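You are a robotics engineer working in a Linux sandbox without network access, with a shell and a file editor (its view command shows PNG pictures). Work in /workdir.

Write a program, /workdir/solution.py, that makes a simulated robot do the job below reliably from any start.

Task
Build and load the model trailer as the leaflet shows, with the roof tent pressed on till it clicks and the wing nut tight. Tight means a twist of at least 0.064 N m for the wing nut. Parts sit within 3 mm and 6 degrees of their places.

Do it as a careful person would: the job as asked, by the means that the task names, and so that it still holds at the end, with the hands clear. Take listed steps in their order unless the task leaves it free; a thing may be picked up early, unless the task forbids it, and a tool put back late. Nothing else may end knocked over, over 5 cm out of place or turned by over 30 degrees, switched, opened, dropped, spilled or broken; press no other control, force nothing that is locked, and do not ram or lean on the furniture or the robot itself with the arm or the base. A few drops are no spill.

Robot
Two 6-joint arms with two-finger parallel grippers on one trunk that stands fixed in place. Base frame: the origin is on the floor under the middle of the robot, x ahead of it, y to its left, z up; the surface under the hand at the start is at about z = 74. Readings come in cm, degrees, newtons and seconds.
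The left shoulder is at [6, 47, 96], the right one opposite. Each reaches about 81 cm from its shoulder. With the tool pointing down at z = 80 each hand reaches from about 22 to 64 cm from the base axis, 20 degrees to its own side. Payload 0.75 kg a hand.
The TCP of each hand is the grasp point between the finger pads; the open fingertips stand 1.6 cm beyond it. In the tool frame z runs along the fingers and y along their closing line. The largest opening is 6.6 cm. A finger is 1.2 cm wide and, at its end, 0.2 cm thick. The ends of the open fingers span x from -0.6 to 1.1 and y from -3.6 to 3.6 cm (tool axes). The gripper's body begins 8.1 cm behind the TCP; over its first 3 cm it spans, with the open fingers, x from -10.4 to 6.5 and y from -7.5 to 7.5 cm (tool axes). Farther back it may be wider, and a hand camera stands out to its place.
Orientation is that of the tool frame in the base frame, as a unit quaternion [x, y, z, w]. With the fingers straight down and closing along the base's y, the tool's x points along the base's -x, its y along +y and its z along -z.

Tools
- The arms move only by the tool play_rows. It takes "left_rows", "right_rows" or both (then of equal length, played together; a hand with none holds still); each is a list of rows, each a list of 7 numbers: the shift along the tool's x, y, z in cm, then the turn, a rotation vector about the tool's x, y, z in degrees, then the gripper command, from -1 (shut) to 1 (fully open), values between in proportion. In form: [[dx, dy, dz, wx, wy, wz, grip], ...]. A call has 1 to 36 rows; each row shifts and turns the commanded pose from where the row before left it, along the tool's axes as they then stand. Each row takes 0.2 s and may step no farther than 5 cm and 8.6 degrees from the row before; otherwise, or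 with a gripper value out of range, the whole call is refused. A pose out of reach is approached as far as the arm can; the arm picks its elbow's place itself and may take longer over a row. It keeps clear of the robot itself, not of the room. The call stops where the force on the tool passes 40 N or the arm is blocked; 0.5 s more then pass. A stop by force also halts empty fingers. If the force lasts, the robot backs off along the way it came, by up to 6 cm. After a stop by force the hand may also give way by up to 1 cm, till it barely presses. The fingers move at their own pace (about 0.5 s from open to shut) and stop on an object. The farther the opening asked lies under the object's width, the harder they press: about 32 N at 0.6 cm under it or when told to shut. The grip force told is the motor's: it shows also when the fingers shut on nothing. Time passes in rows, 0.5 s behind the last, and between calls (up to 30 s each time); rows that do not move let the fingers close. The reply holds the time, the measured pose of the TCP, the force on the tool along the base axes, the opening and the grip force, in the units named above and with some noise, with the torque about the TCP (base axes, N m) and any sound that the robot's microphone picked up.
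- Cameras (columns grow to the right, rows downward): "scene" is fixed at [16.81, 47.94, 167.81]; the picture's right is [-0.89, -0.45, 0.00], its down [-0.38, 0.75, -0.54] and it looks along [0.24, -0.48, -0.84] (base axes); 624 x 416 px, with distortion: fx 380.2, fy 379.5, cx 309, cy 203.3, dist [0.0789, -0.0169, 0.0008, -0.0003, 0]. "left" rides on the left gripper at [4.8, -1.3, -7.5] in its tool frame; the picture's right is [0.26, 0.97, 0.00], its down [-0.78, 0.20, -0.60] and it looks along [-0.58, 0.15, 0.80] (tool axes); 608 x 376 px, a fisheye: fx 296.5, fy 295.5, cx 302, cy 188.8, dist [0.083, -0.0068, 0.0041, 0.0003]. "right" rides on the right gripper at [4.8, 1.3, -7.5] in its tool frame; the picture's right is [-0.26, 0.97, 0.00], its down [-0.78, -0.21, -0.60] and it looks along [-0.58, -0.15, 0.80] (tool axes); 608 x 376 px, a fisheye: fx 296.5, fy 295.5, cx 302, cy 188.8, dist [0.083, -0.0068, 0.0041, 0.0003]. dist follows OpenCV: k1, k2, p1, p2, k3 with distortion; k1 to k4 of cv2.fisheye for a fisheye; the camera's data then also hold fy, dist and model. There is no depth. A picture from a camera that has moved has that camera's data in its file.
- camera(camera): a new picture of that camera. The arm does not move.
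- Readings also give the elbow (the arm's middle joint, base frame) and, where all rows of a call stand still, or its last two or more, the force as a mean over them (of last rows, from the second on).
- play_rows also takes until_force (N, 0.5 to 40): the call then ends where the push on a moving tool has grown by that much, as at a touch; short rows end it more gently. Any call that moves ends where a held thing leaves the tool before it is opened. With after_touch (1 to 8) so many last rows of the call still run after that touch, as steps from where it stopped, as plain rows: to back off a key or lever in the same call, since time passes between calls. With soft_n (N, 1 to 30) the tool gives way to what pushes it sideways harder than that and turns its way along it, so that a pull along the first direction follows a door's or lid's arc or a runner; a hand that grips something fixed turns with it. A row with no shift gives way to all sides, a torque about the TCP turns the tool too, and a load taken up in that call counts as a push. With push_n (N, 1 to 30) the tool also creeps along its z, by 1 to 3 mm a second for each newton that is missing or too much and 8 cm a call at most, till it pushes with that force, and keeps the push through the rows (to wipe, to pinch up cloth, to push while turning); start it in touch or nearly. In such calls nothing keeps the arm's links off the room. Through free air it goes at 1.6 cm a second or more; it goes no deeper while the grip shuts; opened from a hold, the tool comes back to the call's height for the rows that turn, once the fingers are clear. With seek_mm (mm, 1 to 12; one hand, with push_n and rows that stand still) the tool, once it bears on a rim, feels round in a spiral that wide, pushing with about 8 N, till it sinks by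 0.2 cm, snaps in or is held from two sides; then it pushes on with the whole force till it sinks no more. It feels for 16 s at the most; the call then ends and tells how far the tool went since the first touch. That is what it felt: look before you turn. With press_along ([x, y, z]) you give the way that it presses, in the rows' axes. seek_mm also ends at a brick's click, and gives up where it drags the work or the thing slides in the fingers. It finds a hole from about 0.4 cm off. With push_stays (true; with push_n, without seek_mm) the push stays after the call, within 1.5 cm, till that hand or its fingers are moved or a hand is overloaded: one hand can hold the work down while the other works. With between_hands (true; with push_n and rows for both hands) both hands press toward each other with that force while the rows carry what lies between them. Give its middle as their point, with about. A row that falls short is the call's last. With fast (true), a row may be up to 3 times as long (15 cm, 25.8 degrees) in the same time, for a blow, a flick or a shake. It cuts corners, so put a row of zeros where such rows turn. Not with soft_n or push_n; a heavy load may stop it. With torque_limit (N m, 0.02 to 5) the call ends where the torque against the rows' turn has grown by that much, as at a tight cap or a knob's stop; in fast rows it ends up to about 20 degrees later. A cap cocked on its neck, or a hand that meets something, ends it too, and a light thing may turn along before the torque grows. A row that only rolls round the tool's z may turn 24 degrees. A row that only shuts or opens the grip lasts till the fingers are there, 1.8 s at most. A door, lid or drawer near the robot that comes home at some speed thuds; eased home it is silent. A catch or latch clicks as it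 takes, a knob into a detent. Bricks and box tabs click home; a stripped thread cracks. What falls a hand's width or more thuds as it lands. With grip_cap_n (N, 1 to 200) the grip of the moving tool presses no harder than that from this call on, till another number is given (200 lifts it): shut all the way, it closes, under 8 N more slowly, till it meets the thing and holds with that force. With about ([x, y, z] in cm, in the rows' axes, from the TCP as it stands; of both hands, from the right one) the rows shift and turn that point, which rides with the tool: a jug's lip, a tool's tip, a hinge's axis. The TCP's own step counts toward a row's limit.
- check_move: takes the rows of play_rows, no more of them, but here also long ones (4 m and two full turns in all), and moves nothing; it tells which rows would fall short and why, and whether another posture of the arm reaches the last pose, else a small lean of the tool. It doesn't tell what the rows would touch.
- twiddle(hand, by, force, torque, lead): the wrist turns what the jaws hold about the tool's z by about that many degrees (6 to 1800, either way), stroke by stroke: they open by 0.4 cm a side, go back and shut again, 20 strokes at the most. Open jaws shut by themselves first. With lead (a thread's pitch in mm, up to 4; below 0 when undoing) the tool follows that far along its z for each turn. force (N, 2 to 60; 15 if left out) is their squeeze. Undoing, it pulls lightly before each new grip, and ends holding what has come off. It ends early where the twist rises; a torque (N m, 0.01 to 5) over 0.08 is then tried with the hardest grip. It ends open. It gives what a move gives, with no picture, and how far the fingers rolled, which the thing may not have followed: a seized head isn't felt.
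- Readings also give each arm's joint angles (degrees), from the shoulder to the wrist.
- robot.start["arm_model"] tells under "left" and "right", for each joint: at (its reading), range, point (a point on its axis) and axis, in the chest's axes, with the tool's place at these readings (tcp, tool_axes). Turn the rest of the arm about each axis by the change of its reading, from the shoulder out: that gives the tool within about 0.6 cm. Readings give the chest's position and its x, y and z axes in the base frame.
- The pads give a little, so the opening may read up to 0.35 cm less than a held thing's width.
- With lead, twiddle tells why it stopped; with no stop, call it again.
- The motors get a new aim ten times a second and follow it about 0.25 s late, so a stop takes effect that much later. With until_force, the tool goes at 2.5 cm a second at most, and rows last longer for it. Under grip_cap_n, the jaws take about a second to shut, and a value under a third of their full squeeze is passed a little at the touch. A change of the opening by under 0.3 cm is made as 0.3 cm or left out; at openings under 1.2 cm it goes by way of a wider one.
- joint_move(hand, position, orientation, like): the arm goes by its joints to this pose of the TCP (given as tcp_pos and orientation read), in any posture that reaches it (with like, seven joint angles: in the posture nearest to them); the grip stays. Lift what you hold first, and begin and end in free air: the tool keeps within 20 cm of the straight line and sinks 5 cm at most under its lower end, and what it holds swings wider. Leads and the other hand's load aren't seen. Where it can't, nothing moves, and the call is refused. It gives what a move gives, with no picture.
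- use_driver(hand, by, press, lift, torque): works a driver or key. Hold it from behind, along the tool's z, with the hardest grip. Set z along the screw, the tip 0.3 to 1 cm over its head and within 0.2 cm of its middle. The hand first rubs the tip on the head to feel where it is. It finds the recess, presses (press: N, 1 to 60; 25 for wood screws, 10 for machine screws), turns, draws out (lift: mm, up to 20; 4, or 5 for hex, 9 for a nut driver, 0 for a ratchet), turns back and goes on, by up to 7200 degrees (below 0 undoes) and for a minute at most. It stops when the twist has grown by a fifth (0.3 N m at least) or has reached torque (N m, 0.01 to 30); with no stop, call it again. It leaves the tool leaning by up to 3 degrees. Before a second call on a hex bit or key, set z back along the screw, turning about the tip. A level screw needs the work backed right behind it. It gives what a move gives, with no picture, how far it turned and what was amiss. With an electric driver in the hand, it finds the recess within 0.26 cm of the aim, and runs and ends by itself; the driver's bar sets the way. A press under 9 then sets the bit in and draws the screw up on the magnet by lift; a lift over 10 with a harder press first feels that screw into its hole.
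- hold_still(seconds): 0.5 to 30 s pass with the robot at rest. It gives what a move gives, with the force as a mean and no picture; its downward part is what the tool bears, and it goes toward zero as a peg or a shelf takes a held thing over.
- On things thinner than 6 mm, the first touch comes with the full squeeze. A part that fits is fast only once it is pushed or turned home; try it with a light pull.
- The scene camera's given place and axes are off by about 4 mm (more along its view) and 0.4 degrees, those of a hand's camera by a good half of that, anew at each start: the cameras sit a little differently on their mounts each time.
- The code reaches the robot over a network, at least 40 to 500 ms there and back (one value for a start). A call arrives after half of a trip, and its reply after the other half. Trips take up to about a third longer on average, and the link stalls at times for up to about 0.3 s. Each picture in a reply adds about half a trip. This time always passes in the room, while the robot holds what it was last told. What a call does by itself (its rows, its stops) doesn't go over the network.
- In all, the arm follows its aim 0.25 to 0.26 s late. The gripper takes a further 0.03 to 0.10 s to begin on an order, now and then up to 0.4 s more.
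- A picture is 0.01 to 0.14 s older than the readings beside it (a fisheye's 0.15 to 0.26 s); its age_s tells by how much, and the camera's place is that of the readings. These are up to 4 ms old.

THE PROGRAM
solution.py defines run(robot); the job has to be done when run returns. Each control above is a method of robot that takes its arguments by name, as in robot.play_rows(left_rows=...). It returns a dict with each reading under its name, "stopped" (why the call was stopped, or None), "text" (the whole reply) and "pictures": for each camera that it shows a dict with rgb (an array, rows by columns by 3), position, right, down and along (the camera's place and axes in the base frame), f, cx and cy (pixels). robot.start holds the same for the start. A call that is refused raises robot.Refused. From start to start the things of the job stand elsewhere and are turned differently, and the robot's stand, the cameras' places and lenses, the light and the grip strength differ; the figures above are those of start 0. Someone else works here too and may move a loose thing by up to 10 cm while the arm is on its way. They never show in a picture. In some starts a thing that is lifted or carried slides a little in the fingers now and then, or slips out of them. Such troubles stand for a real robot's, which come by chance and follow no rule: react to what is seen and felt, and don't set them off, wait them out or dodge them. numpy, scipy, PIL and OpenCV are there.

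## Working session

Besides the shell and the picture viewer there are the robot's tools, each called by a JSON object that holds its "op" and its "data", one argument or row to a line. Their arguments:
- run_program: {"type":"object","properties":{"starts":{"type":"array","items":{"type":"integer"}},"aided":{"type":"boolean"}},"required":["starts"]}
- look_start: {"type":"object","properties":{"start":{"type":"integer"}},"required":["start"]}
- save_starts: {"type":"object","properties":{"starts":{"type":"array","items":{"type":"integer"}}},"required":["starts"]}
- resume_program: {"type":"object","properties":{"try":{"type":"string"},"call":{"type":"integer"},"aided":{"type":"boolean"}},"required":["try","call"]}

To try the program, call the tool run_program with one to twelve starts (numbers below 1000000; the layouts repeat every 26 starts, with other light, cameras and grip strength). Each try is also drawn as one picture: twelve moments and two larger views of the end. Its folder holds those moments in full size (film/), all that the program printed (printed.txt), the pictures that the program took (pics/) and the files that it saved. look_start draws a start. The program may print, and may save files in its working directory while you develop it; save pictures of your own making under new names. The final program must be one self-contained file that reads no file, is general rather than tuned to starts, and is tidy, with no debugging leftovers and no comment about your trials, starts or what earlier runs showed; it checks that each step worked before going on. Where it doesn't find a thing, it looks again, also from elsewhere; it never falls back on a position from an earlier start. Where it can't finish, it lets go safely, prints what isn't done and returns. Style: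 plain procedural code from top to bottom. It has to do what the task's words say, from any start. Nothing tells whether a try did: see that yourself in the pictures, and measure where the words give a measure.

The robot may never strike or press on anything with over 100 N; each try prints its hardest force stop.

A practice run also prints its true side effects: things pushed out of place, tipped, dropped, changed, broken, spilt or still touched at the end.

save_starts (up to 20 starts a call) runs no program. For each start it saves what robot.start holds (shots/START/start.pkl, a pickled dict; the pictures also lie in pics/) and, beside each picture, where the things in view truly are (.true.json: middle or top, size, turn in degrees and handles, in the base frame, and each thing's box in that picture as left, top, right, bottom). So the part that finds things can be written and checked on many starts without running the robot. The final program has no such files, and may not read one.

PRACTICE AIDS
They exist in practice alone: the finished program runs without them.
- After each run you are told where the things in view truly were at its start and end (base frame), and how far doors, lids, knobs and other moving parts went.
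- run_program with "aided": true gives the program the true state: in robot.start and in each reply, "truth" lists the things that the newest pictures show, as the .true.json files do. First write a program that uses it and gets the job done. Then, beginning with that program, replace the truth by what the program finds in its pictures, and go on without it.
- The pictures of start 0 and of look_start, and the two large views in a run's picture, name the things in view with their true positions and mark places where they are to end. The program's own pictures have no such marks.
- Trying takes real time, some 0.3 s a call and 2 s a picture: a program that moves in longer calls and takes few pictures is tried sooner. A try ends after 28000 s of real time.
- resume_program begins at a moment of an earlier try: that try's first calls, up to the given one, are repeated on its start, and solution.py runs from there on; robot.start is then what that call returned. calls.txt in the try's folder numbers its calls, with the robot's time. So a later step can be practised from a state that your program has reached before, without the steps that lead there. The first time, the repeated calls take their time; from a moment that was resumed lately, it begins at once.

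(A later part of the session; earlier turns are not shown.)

```bash
cd /workdir; cat src/10_geometry.py src/20_shapes.py src/25_models.py
```

```text
import cv2
import numpy as np
from scipy.optimize import least_squares
from scipy.spatial import ConvexHull
from scipy.spatial.transform import Rotation

# ---------------------------------------------------------------------------------------------
# Frames and cameras. Lengths are in cm, angles in degrees, frames are 4 x 4 matrices.
# ---------------------------------------------------------------------------------------------


def frame(position=(0, 0, 0), rotation=None):
    m = np.eye(4)
    m[:3, 3] = position
    if rotation is not None:
        m[:3, :3] = rotation
    return m


def turn(axis, angle):
    """The frame turned about the x (0), y (1) or z (2) axis."""
    c, s = np.cos(np.radians(angle)), np.sin(np.radians(angle))
    i, j = (axis + 1) % 3, (axis + 2) % 3
    m = np.eye(4)
    m[i, i], m[i, j], m[j, i], m[j, j] = c, -s, s, c
    return m


def flat(x, y, z, yaw=0.0):
    return frame((x, y, z)) @ turn(2, yaw)


def raised(m, height):
    return frame((0, 0, height)) @ m


def inverse(m):
    return frame(-m[:3, :3].T @ m[:3, 3], m[:3, :3].T)


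def carry(m, points):
    return np.asarray(points, float) @ m[:3, :3].T + m[:3, 3]


def from_twist(d):
    return frame(d[:3], Rotation.from_rotvec(np.radians(d[3:])).as_matrix())


def to_twist(m):
    return np.r_[m[:3, 3], np.degrees(Rotation.from_matrix(m[:3, :3]).as_rotvec())]


def gap(a, b):
    """Distance and angle between two frames."""
    d = to_twist(inverse(a) @ b)
    return np.linalg.norm(d[:3]), np.linalg.norm(d[3:])


def blend(a, b, share):
    return a @ from_twist(share * to_twist(inverse(a) @ b))


def yaw_of(m):
    return np.degrees(np.arctan2(m[1, 0] - m[0, 1], m[0, 0] + m[1, 1]))


def tilt_of(m):
    return np.degrees(np.arccos(np.clip(m[2, 2], -1, 1)))


def unit(v):
    v = np.asarray(v, float)
    return v / (np.linalg.norm(v, axis=-1, keepdims=True) + 1e-12)


def skew(v):
    return np.cross(np.eye(3), v)


def adjoint(m):
    """Turns a small twist given in the frame m into the same motion in m's parent frame."""
    r = m[:3, :3]
    return np.block([[r, np.radians(skew(m[:3, 3]) @ r)], [np.zeros((3, 3)), r]])


def spread(*sigmas):
    return np.diag(np.square(np.array(sigmas, float)))


def to_pixels(lens, p):
    """Pixels of points given in the camera's frame."""
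    k = lens["dist"]
    if lens["model"] == "fisheye":
        r = np.hypot(p[..., 0], p[..., 1]) + 1e-9
        t = np.arctan2(r, p[..., 2])
        s = t * (1 + t**2 * (k[0] + t**2 * (k[1] + t**2 * (k[2] + t**2 * k[3])))) / r
        x, y = p[..., 0] * s, p[..., 1] * s
    else:
        depth = np.maximum(p[..., 2], 1e-3)
        a, b = np.clip(p[..., 0] / depth, -1.3, 1.3), np.clip(p[..., 1] / depth, -1.3, 1.3)
        r2 = a * a + b * b
        s = 1 + r2 * (k[0] + r2 * (k[1] + r2 * k[4]))
        x = a * s + 2 * k[2] * a * b + k[3] * (r2 + 2 * a * a)
        y = b * s + 2 * k[3] * a * b + k[2] * (r2 + 2 * b * b)
    return np.stack([lens["f"] * x + lens["cx"], lens["fy"] * y + lens["cy"]], -1)


def to_rays(lens, pixels):
    """Unit directions, in the camera's frame, of pixels."""
    pixels = np.asarray(pixels, float)
    x, y = (pixels[..., 0] - lens["cx"]) / lens["f"], (pixels[..., 1] - lens["cy"]) / lens["fy"]
    fisheye = lens["model"] == "fisheye"
    k = lens["dist"][:4] if fisheye else (*lens["dist"][:2], lens["dist"][4], 0)
    d = np.hypot(x, y) + 1e-9
    t = d
    for _ in range(12):
        t = d / (1 + t**2 * (k[0] + t**2 * (k[1] + t**2 * (k[2] + t**2 * k[3]))))
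    t = t if fisheye else np.arctan(t)
    return np.stack([x / d * np.sin(t), y / d * np.sin(t), np.cos(t)], -1)


# ---------------------------------------------------------------------------------------------
# Shapes: each is a set of convex solids and painted outlines, with points along its edges.
# ---------------------------------------------------------------------------------------------


def block(x0, x1, y0, y1, z0, z1, r=0.0):
    """Corners of a box whose edges are rounded by r."""
    low, high = np.minimum([x0, y0, z0], [x1, y1, z1]) + r, np.maximum([x0, y0, z0], [x1, y1, z1]) - r
    signs = np.array([(i, j, k) for i in (-1, 1) for j in (-1, 1) for k in (-1, 1)])
    bulge = unit([(1, 0, 0), (0, 1, 0), (0, 0, 1), (1, 1, 0), (1, 0, 1), (0, 1, 1)]) if r else np.zeros((1, 3))
    return np.concatenate([np.where(s > 0, high, low) + r * s * bulge for s in signs])


def slab(half_x, half_y, z0, z1, r=0.0):
    return block(-half_x, half_x, -half_y, half_y, z0, z1, r)


def ring(x, y, z, radius, n=16):
    a = np.arange(n) * 2 * np.pi / n
    return np.c_[x + radius * np.cos(a), y + radius * np.sin(a), np.full(n, z)]


def lathe(x, y, profile, n=16):
    """A solid of revolution from (radius, height) pairs."""
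    return np.concatenate([ring(x, y, z, radius, n) for radius, z in profile])


def peg(x, y, z, length, radius=0.25):
    return lathe(x, y, [(radius, z), (radius, z + 0.65 * length), (0.3 * radius, z + length)], 10)


def strut(a, b, width, z0, z1):
    side = unit([a[1] - b[1], b[0] - a[0]]) * width / 2
    return np.array([(*(np.array(p) + s * side), z) for p in (a, b) for s in (-1, 1) for z in (z0, z1)])


def circle_mark(x, y, z, radius, n=12):
    points = ring(x, y, z, radius / np.cos(np.pi / n) ** 0.67, n)
    return np.vstack([points, points[:1]]), (0, 0, 1)


def strap_marks(x, width, half_y, z0, z1):
    """Both borders of a strap that runs up one side of a body, over its top and down again."""
    marks = []
    for at in (x - width / 2, x + width / 2):
        marks.append((np.array([(at, -half_y, z1), (at, half_y, z1)]), (0, 0, 1)))
        marks += [(np.array([(at, s * half_y, z0), (at, s * half_y, z1)]), (0, s, 0)) for s in (-1, 1)]
    return marks


def make_shape(solids, marks=(), screens=(), spacing=0.3):
    """Screens are solids that hide what lies behind them but whose own edges aren't followed."""
    planes, edges, base = [], [], 0
    for index, points in enumerate([*solids, *screens]):
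        hull = ConvexHull(points)
        planes.append(np.unique(hull.equations.round(5), axis=0))
        if index >= len(solids):
            continue
        for i, (corners, others) in enumerate(zip(hull.simplices, hull.neighbors)):
            for k, j in enumerate(others):
                n1, n2 = hull.equations[i, :3], hull.equations[j, :3]
                if j > i and n1 @ n2 < 0.9998:
                    edges.append((*(base + np.delete(corners, k)), *n1, *n2, n1 @ n2 < 0.62))
        base += len(points)
    for points, normal in marks:
        edges += [(base + i, base + i + 1, *normal, *normal, True) for i in range(len(points) - 1)]
        base += len(points)
    corners = np.concatenate([*solids, *(points for points, _ in marks)])
    edges = np.array(edges, float)
    ends = edges[:, :2].astype(int)
    lengths = np.linalg.norm(corners[ends[:, 1]] - corners[ends[:, 0]], axis=1)
    counts = np.maximum(1, np.round(lengths / spacing)).astype(int)
    which = np.repeat(np.arange(len(edges)), counts)
    share = np.concatenate([(np.arange(n) + 0.5) / n for n in counts])[:, None]
    a, b = corners[ends[which, 0]], corners[ends[which, 1]]
    bodies = [*solids, *screens]
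    return {"points": a + share * (b - a), "steps": (b - a) / counts[which, None], "sharp": edges[which, 8] > 0,
            "normals": edges[which, 2:8].reshape(-1, 2, 3), "planes": planes, "solids": bodies,
            "bounds": np.array([(p.min(0), p.max(0)) for p in bodies]), "ends": ends[which], "share": share}


# ---------------------------------------------------------------------------------------------
# The kit and the gripper. A part's origin is the middle of the face that it stands on.
# Each model gives its solids, its painted outlines and its screens.
# ---------------------------------------------------------------------------------------------
SIDES = (-1, 1)
TABLE_HEIGHT, BOARD_THICK, BOARD_HALF, DECK_HEIGHT = 74.0, 0.85, (16.5, 41.0), 6.24


def pocket(x, y, z, half_x, half_y, high):
    """Four low ribs, chamfered on the inside, round the place of a part."""
    play, outer = 0.11, 0.4
    section = ((play, 0), (outer, 0), (outer, high), (0.23, high), (play, high - 0.2))
    ribs = [[(t * 0.7 * half_x, s * (half_y + d), h) for d, h in section for t in SIDES] for s in SIDES]
    ribs += [[(s * (half_x + d), t * 0.7 * half_y, h) for d, h in section for t in SIDES] for s in SIDES]
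    return [np.array(rib) + (x, y, z) for rib in ribs]


def trailer_model():
    """The origin is the middle of the deck's top; y points to the hitch."""
    high, tray, bracket, tray_x, hitch_x, bracket_y = 0.5, -0.6, -1.8, 4.4, 0.68, 0.68
    solids = [slab(6.2, 10.0, -1.2, 0), block(-tray_x, tray_x, 10, 16.6, -1.2, tray),
              block(-hitch_x, hitch_x, 20.1, 22.25, -1.6, -0.3, 0.14)]
    solids += pocket(0, 5.6, 0, 2.8, 2.1, high) + pocket(0, 0, 0, 2.7, 2.0, high)
    solids += pocket(0, -5.6, 0, 2.9, 1.7, high)
    cup_y, cup_z = 15.0, 0.05
    marks = [circle_mark(0, cup_y, cup_z, 1.17), circle_mark(0, cup_y, cup_z, 1.45)]
    screens = [lathe(0, 18.6, [(0.35, -6.2), (0.35, 0.9)], 6), lathe(0, 21.7, [(0.4, -0.5), (0.4, 0.7)], 6)]
    for s in SIDES:
        solids += pocket(s * 2.7, 12.7, tray, 0.8, 1.7, 0.48)
        solids.append(strut((s * 3.4, 16.6), (s * 0.65, 20.2), 0.7, -1.4, -1.0))
        for y in (3.3, -5.3):
            solids += [block(s * 6, s * 9.4, y - bracket_y, y + bracket_y, -2.3, bracket), peg(s * 8.0, y, bracket, 1.06, 0.22)]
        marks += [circle_mark(s * x, t * y, 0, 0.33) for t in SIDES for x, y in ((5.6, 9.4), (3.0, 9.4), (5.6, 5.5))]
        screens.append(lathe(0, 0, [(2.85, -1.1), (2.85, 1.1)], 12)[:, ::-1] + (s * 7.9, -1, -3.4))
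    return solids, marks, screens


def board_model():
    """The board with its holders, and the leaflet behind it. The origin is the middle of the board's top."""
    solids, wide = [slab(*BOARD_HALF, -BOARD_THICK, 0)], 0.8
    for x, y, half in ((-12.5, -10.05, 6.37), (-12.5, 10.97, 6.37), (-13.0, -27.55, 3.88), (-8.0, -27.55, 3.88),
                       (-3.0, -25.53, 6.49), (1.8, -25.53, 6.49)):
        solids.append(block(x - wide, x + wide, y - half, y + half, 0, 1.25))
    solids += [block(6.0, 15.0, y - 0.5, y + 0.5, 0, 1.0) for y in (-34.55, -23.53)]
    leaflet = [block(21 + 0.3 * z, 42, -31, 15, z, z + 4) for z in range(-1, 30, 4)]
    return solids, [], leaflet


def tank_model():
    half_y, top, cap = 2.1, 3.45, 0.68
    solids = [slab(2.8, half_y, 0, top, 0.44), lathe(0, 0, [(cap, top), (cap, 3.87)])]
    return solids, [mark for s in SIDES for mark in strap_marks(s * 1.6, 0.35, half_y + 0.03, 0.3, top + 0.02)], []


def cooler_model():
    grip, latch = 0.85, 0.3
    solids = [slab(2.7, 2.0, 0, 2.85, 0.25), slab(2.75, 2.05, 2.78, 3.42, 0.16)]
    solids += [block(s * 2.6, s * 2.76, -grip, grip, 2.0, 2.3) for s in SIDES]
    solids += [block(-latch, latch, s * 1.9, s * 2.1, 2.4, 3.1) for s in SIDES]
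    return solids, [], []


def chest_model():
    solids = [slab(2.9, 1.7, 0, 2.78, 0.22), slab(1.2, 0.2, 2.75, 3.05)]
    solids += [block(t * 1.31, t * 1.89, s * 1.6, s * 1.76, 1.5, 2.4) for s in SIDES for t in SIDES]
    return solids, [], []


def can_model():
    return [slab(1.68, 0.79, 0, 3.9, 0.22), slab(1.07, 0.18, 4.15, 4.47)], [], []


def bottle_model():
    radius, collar, top = 1.08, 0.7, 4.38
    body = lathe(0, 0, [(0.92, 0), (radius, 0.15), (radius, 2.95), (0.97, 3.3), (0.6, 3.65)], 24)
    return [body, lathe(0, 0, [(collar, 3.65), (collar, top)])], [circle_mark(0, 0, top, 0.48)], []


def mudguard_model():
    half_y, thick, foot, crown, top = 1.3, 0.23, 3.8, 2.5, 2.17
    solids, marks = [slab(crown, half_y, top - thick, top)], []
    for s in SIDES:
        solids.append(block(s * foot, s * 5.12, -half_y, half_y, 0, thick))
        slope = ((foot, thick), (foot, 0), (foot - thick, 0), (crown, top), (crown - thick, top - thick))
        solids.append(np.array([(s * x, t * half_y, z) for x, z in slope for t in SIDES]))
        marks.append(circle_mark(s * 4.3, 0, thick, 0.27))
    return solids, marks, []


def panel_model(half_x, peg_x):
    half_y, top = 0.28, 2.72
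    solids = [slab(half_x, half_y, 0, top)] + [peg(s * peg_x, 0, 0, -1.1, 0.27) for s in SIDES]
    return solids, [mark for s in SIDES for mark in strap_marks(s * peg_x, 0.56, half_y + 0.01, 0, top + 0.02)], []


def side_model():
    return panel_model(8.77, 5.5)


def end_model():
    return panel_model(4.97, 3.0)


def hoop_model():
    leg, half, under, top = 5.6, 0.43, 6.5, 7.33
    solids = [slab(leg + half, half, under, top)]
    for s in SIDES:
        solids += [block(s * (leg - half), s * (leg + half), -half, half, 0, under),
                   peg(s * leg, 0, 0, -1.1, 0.27), peg(s * 3.4, 0, top, 1.0, 0.25)]
    return solids, [], []


def rack_model():
    """The stud stands at -y, the tent's pocket at +y."""
    top, plate, inner, end, bar, stud = 0.3, 3.1, 4.85, 10.1, 8.7, 0.23
    solids = [slab(plate, bar, 0, top), lathe(0, -5.22, [(stud, top), (stud, 3.45)], 10)]
    solids += pocket(0, 3.7, top, 2.58, 4.42, 0.5)
    marks = []
    for s in SIDES:
        solids += [block(-inner, inner, s * bar, s * end, 0, top), block(s * inner, s * 5.3, -end, end, 0, 1.35)]
        solids += [block(s * plate, s * inner, t * 4.25, t * 4.8, 0, top) for t in SIDES]
        marks += [circle_mark(s * 3.4, t * 9.4, top, 0.31) for t in SIDES]
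    return solids, marks, []


def tent_model():
    half_y, top, base = 2.59, 2.38, 0.55
    solids = [slab(4.35, 2.55, 0, base), slab(4.35, half_y, base, top, 0.48)]
    return solids, [mark for s in SIDES for mark in strap_marks(s * 2.4, 0.22, half_y + 0.02, 0.6, top + 0.02)], []


def wheel_model():
    radius, side, top, shoulder = 2.83, 2.55, 2.22, 0.32
    tyre = lathe(0, 0, [(side, 0), (radius, shoulder), (radius, top - shoulder), (side, top)], 32)
    marks = [circle_mark(0, 0, top, 1.46, 24), circle_mark(0, 0, top, 0.28)]
    return [tyre], marks + [(points * (1, 1, 0), (0, 0, -1)) for points, _ in marks], []


def nut_model():
    radius, top, tip, half, ear = 0.63, 1.0, 1.51, 0.17, 1.66
    wing = ((0.6, 0.15), (tip, 0.7), (tip, ear), (1.02, ear), (0.6, top))
    solids = [lathe(0, 0, [(radius, 0), (radius, top)])]
    solids += [np.array([(s * x, t * half, z) for x, z in wing for t in SIDES]) for s in SIDES]
    return solids, [circle_mark(0, 0, top, 0.25)], []


def finger_model(side):
    """The lines of a finger that the hand's camera sees; in the tool's frame, the gripper shut."""
    def pad(x, z):
        return x, side * (0.17 - 0.099 * z), z

    face = np.array([pad(1.86, -3.3), pad(0.92, 1.66), pad(-0.09, 1.67), pad(-2.28, -4.39)])
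    slot = np.array([pad(1.12, -4.43), pad(0.27, -0.12), pad(-1.57, -5.2)])
    screws = [np.array([pad(x, z) for x, z, _ in circle_mark(at, -6.17, 0, 0.1, 8)[0]]) for at in (1.26, 0.06)]
    back = np.array([(0.9, side * 0.26, 1.58), (1.51, side * 1.54, -1.44)])
    return [], [(line, (0, -side, 0)) for line in (face, slot, *screws)] + [(back, (1, 0, 0))], []


def finger_solids(side):
    def pad(x, z, depth=0.0):
        return x, side * (0.17 - 0.1 * z + depth), z

    wedge = [pad(0.92, 1.66), pad(-0.09, 1.66), pad(2.1, -4.4), pad(-2.55, -5.1),
             pad(0.9, 1.6, 0.2), pad(-0.09, 1.6, 0.2), pad(1.95, -3.4, 1.9), pad(-2.2, -4.6, 2.0)]
    bulge = [(x, side * y, z) for x, z, _ in ring(1.75, -4.9, 0, 1.1, 10) for y in (0.6, 2.75)]
    return [np.array(wedge), np.array(bulge), block(-2.3, 2.0, side * 0.7, side * 2.8, -7.2, -4.6)]
```

```bash
cd /workdir; cat src/30_vision.py src/40_arms.py
```

```text
# ---------------------------------------------------------------------------------------------
# Fitting a shape to the edges in a picture.
# ---------------------------------------------------------------------------------------------


def make_view(picture, camera):
    """A picture with its gradients; camera is where it was taken from."""
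    tone = np.sqrt((picture["rgb"].astype(np.float32) + 4) / 259)
    tone = cv2.GaussianBlur(tone, (0, 0), 0.6)
    gx, gy = cv2.Scharr(tone, -1, 1, 0) / 32, cv2.Scharr(tone, -1, 0, 1) / 32
    noise = float(np.percentile(np.sqrt((gx * gx + gy * gy).sum(2)), 30))
    return {"lens": picture, "camera": camera, "gx": gx, "gy": gy, "floor": max(0.005, 2.2 * noise), "hand": []}


def in_picture(view, pixels, border=3):
    rows, columns = view["gx"].shape[:2]
    return ((pixels > border) & (pixels < np.array([columns, rows]) - 1 - border)).all(-1)


def hidden(points, eye, blockers):
    """Which points can't be seen from eye. Blockers are (shape, pose, margin)."""
    out = np.zeros(len(points), bool)
    for shape, pose, margin in blockers:
        back = inverse(pose)
        start, end = carry(back, eye), carry(back, points)
        way = end - start
        way[np.abs(way) < 1e-9] = 1e-9
        for (low, high), planes in zip(shape["bounds"], shape["planes"]):
            a, b = (low - abs(margin) - start) / way, (high + abs(margin) - start) / way
            enter, leave = np.minimum(a, b).max(1), np.maximum(a, b).min(1)
            near = np.flatnonzero(~out & (enter < leave) & (enter < 1) & (leave > 0))
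            if len(near):
                rate = way[near] @ planes[:, :3].T
                rate[np.abs(rate) < 1e-9] = 1e-9
                t = (margin - planes[:, 3] - planes[:, :3] @ start) / rate
                enter, leave = np.where(rate < 0, t, 0).max(1), np.where(rate > 0, t, 1).min(1)
                out[near[enter < leave]] = True
    return out


def visible_edges(view, shape, pose, others=(), border=3):
    """Indices of the shape's edge points that show in the view."""
    eye = carry(inverse(pose), view["camera"][:3, 3])
    facing = np.einsum("nij,nj->ni", shape["normals"], unit(eye - shape["points"]))
    shown = np.where(shape["sharp"], facing.max(1) > 0.05, facing[:, 0] * facing[:, 1] < 0)
    local = carry(inverse(view["camera"]) @ pose, shape["points"])
    index = np.flatnonzero(shown & (local[:, 2] > 0.5) & in_picture(view, to_pixels(view["lens"], local), border))
    blockers = [(shape, pose, -0.02), *view["hand"], *others]
    return index[~hidden(carry(pose, shape["points"][index]), view["camera"][:3, 3], blockers)]


def project_edges(view, shape, pose, index):
    """Pixels, edge normals and weights of edge points, and how the pixels move with the pose."""
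    seen = inverse(view["camera"]) @ pose
    points = shape["points"][index]
    local = carry(seen, points)
    pixels = to_pixels(view["lens"], local)
    slide = np.stack([to_pixels(view["lens"], local + 1e-3 * seen[:3, k]) - pixels for k in range(3)], -1) / 1e-3
    along = np.einsum("nij,nj->ni", slide, shape["steps"][index])
    weights = np.minimum(1, np.linalg.norm(along, axis=1) / 4)
    motion = np.concatenate([slide, np.radians(np.cross(points[:, None], slide))], 2)
    return pixels, unit(along[:, ::-1] * [-1, 1]), weights, motion


def edge_peaks(view, pixels, normals, reach):
    """Offsets along each normal at which the picture has a like-running edge, and their clearness."""
    offsets = np.arange(-reach, reach + 0.1, 0.5)
    tangents = normals[:, ::-1] * [1, -1]
    gx = gy = 0
    for side in (-1.2, 0, 1.2):
        at = (pixels + side * tangents)[:, None] + offsets[:, None] * normals[:, None]
        at = at.astype(np.float32)
        gx = gx + cv2.remap(view["gx"], at, None, cv2.INTER_CUBIC) / 3
        gy = gy + cv2.remap(view["gy"], at, None, cv2.INTER_CUBIC) / 3
    nx, ny = normals[:, 0, None, None], normals[:, 1, None, None]
    across, along = np.linalg.norm(gx * nx + gy * ny, axis=2), np.linalg.norm(gx * ny - gy * nx, axis=2)
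    before, here, after = across[:, :-2], across[:, 1:-1], across[:, 2:]
    clear = np.clip((here - 0.6 * view["floor"]) / (2 * view["floor"]), 0, 1)
    clear *= (here >= before) & (here > after) & (along[:, 1:-1] < 0.5 * here)
    shift = 0.25 * (before - after) / np.minimum(before - 2 * here + after, -1e-9)
    return offsets[1:-1] + np.clip(shift, -0.25, 0.25), clear


def pull_to_peaks(places, clear, at, width):
    """For each edge point, the nearby peak that it is drawn to and how surely it belongs there."""
    pull = clear * np.exp(-0.5 * ((places - at[:, None]) / width) ** 2)
    total = pull.sum(1)
    return (pull * places).sum(1) / (total + 1e-9), total / (total + 0.15)


def best_guess(score, count, rounds):
    """Searches the unit normal space for the highest score(samples, round)."""
    random = np.random.default_rng(0)
    samples = random.normal(size=(count, 6)) * np.linspace(0, 1.3, count)[:, None] ** 0.5
    for step in range(rounds):
        order = np.argsort(-score(samples, step))
        elite = samples[order[:count // 25]]
        fresh = elite[np.arange(count - len(elite)) % len(elite)]
        fresh = fresh + random.multivariate_normal(np.zeros(6), 0.2 * np.cov(elite.T) + 1e-5 * np.eye(6), len(fresh))
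        samples = np.vstack([elite, fresh])
    return samples[0]


def edge_maps(view):
    """For each of eight edge directions, every pixel's distance from such an edge."""
    if "maps" not in view:
        pick = (view["gx"] ** 2 + view["gy"] ** 2).argmax(2)[..., None]
        gx, gy = (np.take_along_axis(view[key], pick, 2)[..., 0] for key in ("gx", "gy"))
        scale = 100 / view["floor"]
        edges = cv2.Canny((gx * scale).astype(np.int16), (gy * scale).astype(np.int16), 70, 130, L2gradient=True) > 0
        angle = np.arctan2(gy, gx)
        view["maps"] = np.array([cv2.distanceTransform(
            (~(edges & (np.abs(np.cos(angle - k * np.pi / 8)) > 0.95))).astype(np.uint8), cv2.DIST_L2, 3)
            for k in range(8)])
    return view["maps"]


def search_pose(view, shape, pose, doubt, others=()):
    """The pose within doubt (a covariance in the shape's frame) that best meets the picture's edges."""
    index = visible_edges(view, shape, pose, others)
    if len(index) < 10:
        return pose
    index = index[np.random.default_rng(0).permutation(len(index))[:350]]
    pixels, normals, weights, motion = project_edges(view, shape, pose, index)
    root = np.linalg.cholesky(doubt + 1e-10 * np.eye(6))
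    motion = (motion @ root).reshape(-1, 6).astype(np.float32)
    maps = edge_maps(view)
    channel = np.round(np.arctan2(normals[:, 1], normals[:, 0]) * 8 / np.pi).astype(int) % 8
    widths = np.geomspace(np.clip(np.sqrt((motion**2).sum(1).mean()) / 3, 1.5, 5), 1.0, 7)

    def score(samples, step):
        at = pixels.astype(np.float32) + (samples.astype(np.float32) @ motion.T).reshape(len(samples), -1, 2)
        at = np.clip((at + 0.5).astype(np.int32), 0, [maps.shape[2] - 1, maps.shape[1] - 1])
        near = 1 / (1 + (maps[channel, at[..., 1], at[..., 0]] / widths[step]) ** 2)
        return near @ weights / weights.sum() - 0.004 * (samples**2).sum(1)

    return pose @ from_twist(root @ best_guess(score, 1500, len(widths)))


def refine_pose(view, shape, pose, guess, doubt, others=()):
    """Settles the pose on the nearest edges. Gives it with the share and number of edge points that
    found an edge, and the information (inverse covariance) that the picture holds about it."""
    prior = np.linalg.inv(doubt + 1e-10 * np.eye(6))
    fit = {"pose": pose, "match": 0.0, "count": 0.0, "info": np.zeros((6, 6)), "slope": np.zeros(6)}
    for widths in ((2.0, 1.6, 1.3, 1.0), (1.0, 0.8, 0.7, 0.7, 0.7)):
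        index = visible_edges(view, shape, pose, others)
        if len(index) < 6:
            break
        pixels, normals, weights, motion = project_edges(view, shape, pose, index)
        rows = np.einsum("ni,nij->nj", normals, motion)
        places, clear = edge_peaks(view, pixels, normals, 6)
        strayed, move = to_twist(inverse(guess) @ pose), np.zeros(6)
        for width in widths:
            target, sure = pull_to_peaks(places, clear, rows @ move, width)
            weighted = rows.T * (weights * sure / (1.6 * width) ** 2)
            move = np.linalg.solve(weighted @ rows + prior, weighted @ target - prior @ strayed)
        pose = pose @ from_twist(move)
        hit = ((np.abs(places - (rows @ move)[:, None]) < 1.0) * np.minimum(1, 3 * clear)).max(1)
        fit = {"pose": pose, "match": hit @ weights / weights.sum(), "count": hit @ weights,
               "info": weighted @ rows, "slope": weighted @ (target - rows @ move)}
    return fit


def fit_pose(view, shape, guess, doubt, others=()):
    """The best of a fit from the guess itself and one from a search around it."""
    fits = [refine_pose(view, shape, pose, guess, doubt, others)
            for pose in (guess, search_pose(view, shape, guess, doubt, others))]
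    prior = np.linalg.inv(doubt + 1e-10 * np.eye(6))
    for fit in fits:
        strayed = to_twist(inverse(guess) @ fit["pose"])
        fit["strayed"] = float(np.sqrt(strayed @ prior @ strayed))
        fit["doubt"] = np.linalg.inv(fit["info"] + prior)
    return max(fits, key=lambda fit: fit["match"] - 0.003 * fit["strayed"] ** 2)


# ---------------------------------------------------------------------------------------------
# The arms. Joint angles are true ones unless they are called "read": true = read + offsets.
# ---------------------------------------------------------------------------------------------
HANDS = ("left", "right")
SHOULDERS = {"left": np.array([6, 47, 96]), "right": np.array([6, -47, 96])}
UPPER_ARM, FOREARM, HAND_LENGTH, ELBOW_BEND = 30.585, 30.0, 19.97, 11.23
JOINT_LIMITS = np.array([(-110, -60, ELBOW_BEND + 14, -110, 12, -168), (110, 67, 160, 110, 120, 168)])
WIDE_OPEN = 6.6


def arm_pose(hand, q):
    """The tool's frame at these joint angles."""
    elbow = frame(SHOULDERS[hand]) @ turn(2, q[0]) @ turn(1, q[1] + ELBOW_BEND) @ frame((0, 0, UPPER_ARM))
    wrist = elbow @ turn(1, q[2] - ELBOW_BEND) @ frame((0, 0, FOREARM))
    return wrist @ turn(2, q[3]) @ turn(1, q[4]) @ turn(2, q[5]) @ frame((0, 0, HAND_LENGTH))


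def arm_joints(hand, poses):
    """Joint angles for one tool frame or many. Out of reach, the elbow comes out straight."""
    wrist = poses[..., :3, 3] - HAND_LENGTH * poses[..., :3, 2] - SHOULDERS[hand]
    waist = np.arctan2(wrist[..., 1], wrist[..., 0])
    bend = np.arccos(np.clip(((wrist**2).sum(-1) - UPPER_ARM**2 - FOREARM**2) / (2 * UPPER_ARM * FOREARM), -1, 1))
    upper = np.arctan2(np.hypot(wrist[..., 0], wrist[..., 1]), wrist[..., 2])
    upper -= np.arctan2(FOREARM * np.sin(bend), UPPER_ARM + FOREARM * np.cos(bend))
    c, s, down, out = np.cos(waist), np.sin(waist), np.cos(upper + bend), np.sin(upper + bend)
    forearm = np.stack([c * down, s * down, -out, -s, c, 0 * c, c * out, s * out, down], -1)
    m = forearm.reshape(*np.shape(c), 3, 3) @ poses[..., :3, :3]
    joints = [waist, upper, bend, np.arctan2(m[..., 1, 2], m[..., 0, 2]),
              np.arccos(np.clip(m[..., 2, 2], -1, 1)), np.arctan2(m[..., 2, 1], -m[..., 2, 0])]
    return np.degrees(np.stack(joints, -1)) + (0, -ELBOW_BEND, ELBOW_BEND, 0, 0, 0)


def strain(hand, poses):
    """How hard tool frames are for an arm: 0 well inside its ranges, infinite beyond them."""
    joints = arm_joints(hand, poses)
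    room = np.minimum(joints - JOINT_LIMITS[0], JOINT_LIMITS[1] - joints) / (10, 10, 30, 40, 20, 20)
    return np.where(room.min(-1) > 0.1, (np.clip(1 - room, 0, 1) ** 2).sum(-1), np.inf)


def read_joints(reply, hand):
    """The joint readings, sharpened by the finer reading of the TCP."""
    mirror = -1 if hand == "left" else 1
    joints = np.delete(reply[hand + "_joint angles"], 2) * (mirror, 1, 1, mirror, 1, mirror)
    here = arm_pose(hand, joints)[:3, 3]
    rates = np.array([arm_pose(hand, joints + step)[:3, 3] - here for step in 0.01 * np.eye(6)]) / 0.01
    return joints + rates @ np.linalg.solve(rates.T @ rates + 0.02 * np.eye(3), reply[hand + "_tcp_pos"] - here)


def new_arm(reply, hand):
    """lag is how far each joint stays behind its target when it runs down (row 0) or up (row 1)."""
    read = read_joints(reply, hand)
    return {"read": read, "aim": arm_pose(hand, read), "offsets": np.zeros(6), "rising": np.ones(6, bool),
            "lag": np.array([(0.25, 0.9, 0.45, 0.1, 0.2, 0.2), (-0.25, -0.35, -0.65, -0.1, -0.3, -0.2)]),
            "opening": WIDE_OPEN, "width": reply[hand + "_gripper_width"], "load": None, "parked": False}


def tool_pose(job, hand):
    arm = job["arms"][hand]
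    return arm_pose(hand, arm["read"] + arm["offsets"])


def note_reply(job, reply):
    job["reply"] = reply
    for hand, arm in job["arms"].items():
        arm["read"], arm["width"] = read_joints(reply, hand), reply[hand + "_gripper_width"]
        if reply["stopped"]:
            arm["aim"] = arm_pose(hand, arm["read"])
    return not reply["stopped"]


def play(job, hand, aims, **options):
    """Plays rows through these commanded frames. False if a call was stopped."""
    arm, rows, last = job["arms"][hand], [], job["arms"][hand]["aim"]
    grip = float(np.clip(2 * arm["opening"] / WIDE_OPEN - 1, -1, 1))
    for aim in aims:
        distance, angle = gap(last, aim)
        for left in range(int(max(distance / 4.9, angle / 8.5)) + 1, 0, -1):
            step = to_twist(inverse(last) @ aim) / left
            last = last @ from_twist(step)
            rows.append(([*map(float, step), grip], last))
    for first in range(0, len(rows), 36):
        batch = rows[first:first + 36]
        arm["aim"] = batch[-1][1]
        reply = job["robot"].play_rows(**{hand + "_rows": [row for row, _ in batch]}, **options)
        if not note_reply(job, reply):
            return False
        if "out of reach" in reply["text"]:
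            arm["aim"] = arm_pose(hand, arm["read"])
            return False
    return True


def follow(job, hand, path, free=True, **options):
    """Moves through a list of joint angles. Each target leads its joint by as much as friction holds
    that joint back; a move through free air also measures this lag anew."""
    arm = job["arms"][hand]
    rising, last, farthest, targets = arm["rising"], arm["read"], arm["read"], []
    for joints in path:
        joints = joints - arm["offsets"]
        farthest = np.where(rising, np.maximum(farthest, joints), np.minimum(farthest, joints))
        turned = np.abs(joints - farthest) > 0.02
        rising, farthest = rising ^ turned, np.where(turned, joints, farthest)
        lag = np.where(rising, arm["lag"][1], arm["lag"][0])
        if turned.any() and not targets:
            targets.append(last - lag)
        targets.append(joints - lag)
        last = joints
    arm["rising"] = rising
    done = play(job, hand, [arm_pose(hand, joints) for joints in targets + 2 * targets[-1:]], **options)
    if done and free:
        arm["lag"][rising.astype(int), np.arange(6)] = np.clip(arm["read"] - targets[-1], -2.5, 2.5)
    return done


def line_path(hand, start, goal, step=2.0):
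    """Joint angles along the straight way between two tool frames."""
    distance, angle = gap(start, goal)
    count = int(max(distance / step, angle / (2 * step))) + 1
    return list(arm_joints(hand, np.array([blend(start, goal, (k + 1) / count) for k in range(count)])))


def swing_path(hand, start, goal):
    """Joint angles that change evenly between two sets of them, gently at both ends."""
    marks = [arm_pose(hand, start + (goal - start) * share) for share in np.linspace(0, 1, 7)]
    distance, angle = 6 * np.max([gap(a, b) for a, b in zip(marks, marks[1:])], axis=0)
    count = int(max(distance / 4.2, angle / 8)) + 1
    shares = np.r_[0.35, 1:count, count - 0.35, count] / count if count > 1 else (0.5, 1)
    return [start + (goal - start) * share for share in shares]


def glide(job, hand, pose, step=2.0, **options):
    return follow(job, hand, line_path(hand, tool_pose(job, hand), pose, step), **options)


def settle(job, hand, pose, tolerance=0.04):
    """Brings the tool to rest at a pose in free air."""
    for _ in range(5):
        distance, angle = gap(tool_pose(job, hand), pose)
        if distance < tolerance and angle < 6 * tolerance:
            break
        if not glide(job, hand, pose, 1.0):
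            return False
    return True


def set_opening(job, hand, opening, **options):
    job["arms"][hand]["opening"] = opening
    return play(job, hand, [job["arms"][hand]["aim"]] * 2, **options)
```

```bash
cd /workdir; cat src/45_space.py src/50_sight.py src/55_find.py src/90_job.py
```

```text
# ---------------------------------------------------------------------------------------------
# Free space: a map of how high things stand, against which the hand and its load are checked.
# ---------------------------------------------------------------------------------------------
CELL, MAP_CORNER, MAP_SIZE = 0.1, np.array([10, -75]), (900, 1500)
MARGINS = (0.1, 0.3, 0.6, 1.2, 2.0)


def skin(solids, spacing):
    """Points spread over the surfaces of convex solids."""
    points = []
    for corners in solids:
        for a, b, c in corners[ConvexHull(corners).simplices]:
            n = int(max(np.linalg.norm([b - a, c - a, c - b], axis=1)) / spacing * 1.5) + 1
            i, j = np.nonzero(np.add.outer(np.arange(n + 1), np.arange(n + 1)) <= n)
            points.append(a + np.outer(i, b - a) / n + np.outer(j, c - a) / n)
    points = np.concatenate([*solids, *points])
    return points[np.unique(np.round(points / spacing), axis=0, return_index=True)[1]]


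def gripper_model():
    """The fingers as the camera sees them, and surface points of a finger and of the gripper's body."""
    finger = finger_solids(1)
    tip, root = skin([np.concatenate(finger)], 0.25), skin(finger, 0.6)
    body = [block(-2.2, 2.2, -7.5, 7.5, -10.2, -7.0), block(3.6, 6.5, -3.6, 3.6, -11, -6.8),
            block(-10.4, 6.5, -3.2, 3.2, -15, -9.6), block(-3.5, 3.5, -3.5, 3.5, -24, -9.6)]
    return {"fingers": {side: make_shape(finger_solids(side)) for side in SIDES},
            "finger": np.vstack([tip[tip[:, 2] > -2], root[root[:, 2] < -2]]), "body": skin(body, 1.2)}


def height_map(job, without=()):
    """For each of the margins, the height of the things when they are grown by that margin."""
    heights = np.full(MAP_SIZE, job["board"]["pose"][2, 3] - BOARD_THICK, np.float32)
    solids = [carry(thing["pose"], solid) for thing in job["things"] for solid in thing["shape"]["solids"]
              if thing["pose"] is not None and thing["name"] not in without]
    for solid in sorted(solids, key=lambda solid: solid[:, 2].max()):
        cells = np.round((solid[:, 1::-1] - MAP_CORNER[::-1]) / CELL).astype(np.int32)
        cv2.fillConvexPoly(heights, cv2.convexHull(cells), float(solid[:, 2].max()))
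    grown, kernels = [], [cv2.getStructuringElement(kind, (3, 3)) for kind in (cv2.MORPH_CROSS, cv2.MORPH_RECT)]
    for step in range(1, round(MARGINS[-1] / CELL) + 1):
        heights = cv2.dilate(heights, kernels[step % 2])
        if round(step * CELL, 2) in MARGINS:
            grown.append(heights + step * CELL)
    return grown


def headroom(heights, points):
    """How far the lowest of the points lies above a height map."""
    cells = np.clip(np.round((points[:, :2] - MAP_CORNER) / CELL).astype(int), 0, np.array(MAP_SIZE) - 1)
    return (points[:, 2] - heights[cells[:, 0], cells[:, 1]]).min()


def finger_points(job, *openings):
    finger = job["gripper"]["finger"]
    return np.vstack([(finger + (0, opening / 2, 0)) * (1, side, 1) for side in SIDES for opening in openings])


def clearance(job, space, pose, fingers):
    """0 if the hand at this pose would touch something, up to 3 with ample room."""
    fingers, body = carry(pose, fingers), carry(pose, job["gripper"]["body"])
    level = 0
    while level < 3 and headroom(space[level], fingers) > 0 and headroom(space[level + 2], body) > 0:
        level += 1
    return level


def within_reach(hand, pose):
    """The pose, drawn level toward the shoulder as far as the arm needs it."""
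    wrist = pose[:3, 3] - HAND_LENGTH * pose[:3, 2] - SHOULDERS[hand]
    allowed = np.sqrt(max(59.5**2 - wrist[2] ** 2, 1)) / np.hypot(wrist[0], wrist[1])
    return frame((*wrist[:2] * min(0, allowed - 1), 0)) @ pose


def travel_path(job, hand, goal):
    """Joint angles of the lowest way to a pose that keeps well above everything: up, across, down."""
    arm, start = job["arms"][hand], tool_pose(job, hand)
    load = arm["load"]
    heights = height_map(job, [load["name"]] if load else [])[-1]
    points = [finger_points(job, arm["width"], arm["opening"])[::5], job["gripper"]["body"][::2]]
    points = np.vstack(points + ([carry(arm["hold"], load["skin"])] if load else []))
    ends = []
    for pose in (start, goal):
        rise = max(0.0, -headroom(heights, carry(pose, points)) + 0.3)
        ends.append(within_reach(hand, raised(pose, rise)) if rise else pose)
    for level in min(end[2, 3] for end in ends) + np.arange(0, 30, 2.0):
        up, over = (within_reach(hand, raised(end, level - end[2, 3])) if level > end[2, 3] else end for end in ends)
        across = swing_path(hand, arm_joints(hand, up), arm_joints(hand, over))
        if all(headroom(heights, carry(arm_pose(hand, joints), points)) > -0.3 for joints in across):
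            break
    corners = [(start, ends[0]), (ends[0], up), None, (over, ends[1]), (ends[1], goal)]
    return [joints for pair in corners if pair is None or gap(*pair)[0] > 0.05
            for joints in (line_path(hand, *pair) if pair else across)]


def travel(job, hand, goal):
    """Takes a hand to a pose, after the other one has made way."""
    other = HANDS[hand == "left"]
    if not job["arms"][other]["parked"]:
        park(job, other)
    job["arms"][hand]["parked"] = False
    return follow(job, hand, travel_path(job, hand, goal))


def pointing(yaw, lean=0.0, toward=0.0):
    """The tool pointing down, then leaning toward a bearing. At yaw 0 its camera faces away from the robot."""
    return turn(2, toward) @ turn(1, -lean) @ turn(2, yaw - toward) @ turn(1, 180)


def park(job, hand):
    side = 1 if hand == "left" else -1
    job["arms"][hand]["parked"] = True
    return follow(job, hand, travel_path(job, hand, frame((32, 42 * side, 100)) @ pointing(0)))


# ---------------------------------------------------------------------------------------------
# Looking: pictures from the hands, and the errors of the cameras and joints.
# ---------------------------------------------------------------------------------------------


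def camera_frame(picture):
    axes = np.array([picture["right"], picture["down"], picture["along"]]).T
    return frame(picture["position"], Rotation.from_matrix(axes).as_matrix())


def seen_from(pose, origin, doubt):
    """A doubt given in the frame origin, as a doubt in the frame pose."""
    m = adjoint(inverse(pose) @ origin)
    return m @ doubt @ m.T


def measure_mount(job, hand, picture):
    """Where the camera truly sits on the tool, from how the open fingers show in its picture."""
    arm = job["arms"][hand]
    told = inverse(arm_pose(hand, arm["read"])) @ camera_frame(picture)
    marks = [(line + (0, side * arm["width"] / 2, 0), normal) for side in SIDES for line, normal in finger_model(side)[1]]
    screens = [block(0, 0.1, 0, 0.1, -30, -29)]
    doubt = seen_from(np.eye(4), told, spread(0.17, 0.17, 0.3, 0.17, 0.17, 0.17))
    fit = fit_pose(make_view(picture, told), make_shape([], marks, screens, 0.1), np.eye(4), doubt)
    return inverse(fit["pose"]) @ told if fit["match"] > 0.5 else told


def aim_view(job, view):
    """Sets a hand view's camera and fingers by the present calibration."""
    arm = job["arms"][view["by"]]
    view["tool"] = arm_pose(view["by"], view["read"] + arm["offsets"])
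    view["camera"] = view["tool"] @ arm["mount"]
    view["hand"] = [(job["gripper"]["fingers"][side], view["tool"] @ frame((0, side * view["width"] / 2, 0)), 0.1)
                    for side in SIDES]
    return view


def take_view(job, hand):
    arm = job["arms"][hand]
    picture = job["robot"].camera(camera=hand)["pictures"][hand]
    return aim_view(job, {**make_view(picture, None), "by": hand, "read": arm["read"], "width": arm["width"]})


def look_pose(job, hand, point, distance, yaw, lean=0.0, toward=0.0, lowest=0.0):
    """An easy pose near the wished one from which the point shows just above the fingertips, or None."""
    mount = job["arms"][hand]["mount"]
    ahead = mount[:3, 3] + unit((-0.28, -0.06 * mount[1, 3], 1)) * distance
    wish = pointing(yaw, lean, toward)
    turns = np.array([pointing(yaw + more, tilt, bearing) for more in (0, -30, 30, -60, 60)
                      for tilt in range(0, 56, 5) for bearing in range(0, 360, 30)])
    poses = frame(point) @ turns @ frame(-ahead)
    change = np.arccos(np.clip((np.einsum("nij,ij->n", turns, wish) - 2) / 2, -1, 1))
    costs = np.where(poses[:, 2, 3] > lowest, strain(hand, poses) + 2 * change, np.inf)
    space, fingers = height_map(job), finger_points(job, WIDE_OPEN)
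    for k in np.argsort(costs)[:60]:
        if costs[k] < np.inf and clearance(job, space, raised(poses[k], -2), fingers) == 3:
            return poses[k]
    return None


def find_board(picture, height):
    """The board's rough pose, from where the scene picture shows wood with plain table round it."""
    cell, corner = 0.5, np.array([0, -80])
    x, y = np.meshgrid(corner[0] + cell * np.arange(220), corner[1] + cell * np.arange(320), indexing="ij")
    local = carry(inverse(camera_frame(picture)), np.stack([x, y, np.full(x.shape, height)], -1))
    ground = cv2.remap(picture["rgb"], to_pixels(picture, local).astype(np.float32), None, cv2.INTER_LINEAR) + 4.0
    warmth, light = np.log(ground[..., 0] / ground[..., 2]), ground.max(2)
    lit = light > 0.45 * np.percentile(light, 95)
    table, wood = np.percentile(warmth[lit], (20, 95))
    evidence = (np.clip((2 * warmth - table - wood) / (0.5 * (wood - table)), -1, 1) * lit).astype(np.float32)
    best = (-np.inf, None)
    u, v = np.meshgrid(*[cell * np.arange(-100, 101)] * 2, indexing="ij")
    for yaw in np.arange(-40, 40.1, 2):
        c, s = np.cos(np.radians(yaw)), np.sin(np.radians(yaw))
        beyond = np.maximum(np.abs(c * u + s * v) - BOARD_HALF[0], np.abs(c * v - s * u) - BOARD_HALF[1])
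        pattern = np.select([beyond < -3, beyond < 0, beyond < 3], [0.3, 1, -1], 0).astype(np.float32)
        scores = cv2.filter2D(evidence, -1, pattern, borderType=cv2.BORDER_CONSTANT)
        at = np.unravel_index(scores.argmax(), scores.shape)
        if scores[at] > best[0]:
            best = (scores[at], flat(x[at], y[at], height, yaw))
    return best[1]


def calibrate(job, sightings):
    """Finds the joint offsets and the poses of the board and trailer that agree best with all sightings."""
    def poses_of(values):
        return {"board": flat(*values[12:16]), "trailer": flat(*values[16:18], values[14] + DECK_HEIGHT, values[18])}

    def misfit(values):
        poses, out = poses_of(values), [values[:12] / np.tile((1, 1, 1, 3, 3, 3), 2), (values[12:] - first[12:]) / 10]
        for view, name, seen, weight in sightings:
            offsets = values[6:12] if view["by"] == "right" else values[:6]
            camera = arm_pose(view["by"], view["read"] + offsets) @ job["arms"][view["by"]]["mount"]
            miss = weight @ to_twist(inverse(camera @ seen) @ poses[name])
            out.append(miss / (1 + miss @ miss / 40) ** 0.25)
        return np.concatenate([*out, [(values[14] - TABLE_HEIGHT - BOARD_THICK) / 0.3]])

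    board, trailer = job["board"]["pose"], job["trailer"]["pose"]
    first = np.r_[(*(job["arms"][hand]["offsets"] for hand in HANDS),
                   board[:3, 3], yaw_of(board), trailer[:2, 3], yaw_of(trailer))]
    values = least_squares(misfit, first, max_nfev=12).x
    job["arms"]["left"]["offsets"], job["arms"]["right"]["offsets"] = values[:6], values[6:12]
    for name, pose in poses_of(values).items():
        job[name]["pose"] = pose


def wrist_doubt(view, pose, shift, angle):
    """The doubt about a thing's pose that comes from the arm which holds the camera."""
    return seen_from(pose, view["tool"] @ frame((0, 0, -HAND_LENGTH / 2)), spread(*[shift] * 3, *[angle] * 3))


def sighting(view, name, fit):
    """A thing's pose as the camera saw it, with the weight that this deserves."""
    noise = np.linalg.inv(fit["info"] / 6 + 1e-4 * np.eye(6)) + wrist_doubt(view, fit["pose"], 0.07, 0.12)
    return view, name, inverse(view["camera"]) @ fit["pose"], np.linalg.cholesky(np.linalg.inv(noise)).T


def sightings_in(job, view, shift, angle):
    out = []
    for name in ("trailer", "board"):
        thing, pose = job[name], job[name]["pose"]
        doubt = wrist_doubt(view, pose, shift, angle) + spread(shift, shift, 0.05, 0.1, 0.1, angle / 2)
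        fit = fit_pose(view, thing["shape"], pose, doubt, blockers(job, view, thing))
        trace("  sighting", name, fit["match"], fit["count"], fit["strayed"], to_twist(inverse(pose) @ fit["pose"]))
        if fit["match"] > 0.5 and fit["count"] > 60:
            out.append(sighting(view, name, fit))
    return out


def blockers(job, view, *without):
    """The known things that may hide something in a view."""
    return [(thing["shape"], thing["pose"], 0.1) for thing in job["things"]
            if thing["pose"] is not None and not any(thing is other for other in without)]


# ---------------------------------------------------------------------------------------------
# Finding things.
# ---------------------------------------------------------------------------------------------


def rough_poses(view, thing, guesses, radius, keep, others=(), colour=None):
    """Slides each guess over the table, up to radius each way, and gives those that best meet the picture."""
    maps, found = edge_maps(view), []
    limits = (maps.shape[2] - 1, maps.shape[1] - 1)
    for guess in guesses:
        index = visible_edges(view, thing["shape"], guess, others)
        if len(index) < 12:
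            continue
        index = index[np.random.default_rng(0).permutation(len(index))[:200]]
        pixels, normals, weights, motion = project_edges(view, thing["shape"], guess, index)
        motion = motion[:, :, :3] @ guess[:2, :3].T
        steps = np.arange(-radius, radius + 1e-6, max(radius / 12, 2.5 / np.abs(motion).max((1, 2)).mean()))
        shifts = np.stack(np.meshgrid(steps, steps), -1).reshape(-1, 2)
        at = np.clip(pixels + (shifts @ motion.reshape(-1, 2).T).reshape(len(shifts), -1, 2) + 0.5, 0, limits).astype(int)
        channel = np.round(np.arctan2(normals[:, 1], normals[:, 0]) * 8 / np.pi).astype(int) % 8
        scores = 1 / (1 + (maps[channel, at[..., 1], at[..., 0]] / 3) ** 2) @ weights / (weights.sum() + 3)
        if colour is not None:
            inside = (0.7 * at + 0.3 * at.mean(1, keepdims=True)).astype(int)
            scores *= 0.2 + colour[inside[..., 1], inside[..., 0]].mean(1)
        found.append((scores.max(), frame((*shifts[scores.argmax()], 0)) @ guess))
    best = []
    for _, pose in sorted(found, key=lambda entry: -entry[0]):
        if len(best) < keep and all(np.dot(gap(pose, other), (1, 0.07)) > 1 for other in best):
            best.append(pose)
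    return best


def find_trailer(job, view, middle, reach):
    """The trailer's best fit within reach of a point on the board, or None."""
    trailer, steps = job["trailer"], np.arange(-reach, reach + 1, 5)
    guesses = [frame((x, y, 0)) @ middle @ turn(2, yaw) for x in steps for y in steps for yaw in (-6, 0, 6)]
    fits = [fit_pose(view, trailer["shape"], pose, wrist_doubt(view, pose, 0.6, 2.5) + spread(1, 1, 0.1, 0.1, 0.1, 3))
            for pose in rough_poses(view, trailer, guesses, 3.5, 3)]
    fits = [fit for fit in fits if fit["match"] > 0.55 and fit["count"] > 100]
    return max(fits, key=lambda fit: fit["match"], default=None)


SURVEY = (  # hand, what to look at, a point on it, distance, and the tool's yaw, lean and bearing of lean
    ("right", "trailer", (0, 2, 0), 25, 0, 0, 0), ("right", "trailer", (0, 0, 0), 21, 90, 25, 90),
    ("right", "trailer", (0, 0, 0), 21, 160, 25, 0), ("right", "board", (0, -28, 2), 28, 30, 0, 0),
    ("right", "board", (-12, -38, 0), 26, -70, 0, 0), ("right", "trailer", (0, -2, 0), 21, -60, 30, 0),
    ("left", "trailer", (0, 8, 0), 27, -50, 20, -50), ("left", "trailer", (0, 11, 0), 21, -130, 35, -30),
    ("left", "trailer", (0, 13, 0), 21, 40, 30, -70), ("left", "board", (8, 27, 0), 27, -30, 0, 0),
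    ("left", "board", (20, 33, 0), 26, 20, 10, 0), ("left", "board", (0, 42, 0), 27, 80, 0, 0),
    ("left", "board", (-15, 38, 0), 26, 130, 0, 0), ("left", "board", (-13, 24, 0), 26, -110, 0, 0))


def survey(job):
    """Looks over the table with both hands and calibrates the arms by it. Gives the views."""
    board, trailer = job["board"], job["trailer"]
    board["pose"] = find_board(job["robot"].start["pictures"]["scene"], TABLE_HEIGHT + BOARD_THICK)
    trailer["pose"] = raised(board["pose"], DECK_HEIGHT)
    views, sightings = [], []
    for hand, name, point, distance, *bearing in SURVEY:
        pose = look_pose(job, hand, carry(job[name]["pose"], point), distance, *bearing, lowest=TABLE_HEIGHT + 16)
        if pose is None or not travel(job, hand, pose):
            continue
        view = take_view(job, hand)
        views.append(view)
        known = sum(other["by"] == hand and seen == "trailer" for other, seen, _, _ in sightings)
        if known:
            sightings += sightings_in(job, view, 0.7 / known, 1.8 / known)
        else:
            fit = find_trailer(job, view, trailer["pose"], 5)
            sightings += [sighting(view, "trailer", fit)] if fit else []
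        calibrate(job, sightings)
        trace("survey", hand, [name for other, name, _, _ in sightings if other is view], job["arms"][hand]["offsets"], to_twist(board["pose"]), to_twist(inverse(board["pose"]) @ trailer["pose"]))
    sightings = [found for view in views for found in sightings_in(job, aim_view(job, view), 0.12, 0.25)]
    calibrate(job, sightings)
    trace("calibrated", len(sightings), *(arm["offsets"] for arm in job["arms"].values()), to_twist(board["pose"]), to_twist(inverse(board["pose"]) @ trailer["pose"]))
    return [aim_view(job, view) for view in views]


# ---------------------------------------------------------------------------------------------
# The job.
# ---------------------------------------------------------------------------------------------
MODELS = {"board": board_model, "trailer": trailer_model, "mudguard": mudguard_model, "tank": tank_model,
          "cooler": cooler_model, "chest": chest_model, "can": can_model, "bottle": bottle_model,
          "side": side_model, "end": end_model, "hoop": hoop_model, "rack": rack_model, "wheel": wheel_model,
          "tent": tent_model, "nut": nut_model}


def new_job(robot):
    job = {"robot": robot, "reply": robot.start, "gripper": gripper_model(), "things": [],
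           "arms": {hand: new_arm(robot.start, hand) for hand in HANDS}}
    for kind, model in MODELS.items():
        shape = make_shape(*model(), 0.6 if kind == "board" else 0.3)
        points = None if kind in ("board", "trailer") else skin(shape["solids"], 0.5)
        for number in range(2 if kind in ("mudguard", "can", "side", "end", "hoop") else 1):
            job["things"].append({"name": f"{kind} {number + 1}", "kind": kind, "shape": shape, "skin": points, "pose": None})
    job["board"], job["trailer"] = job["things"][:2]
    for hand in HANDS:
        job["arms"][hand]["mount"] = measure_mount(job, hand, robot.start["pictures"][hand])
    return job
```

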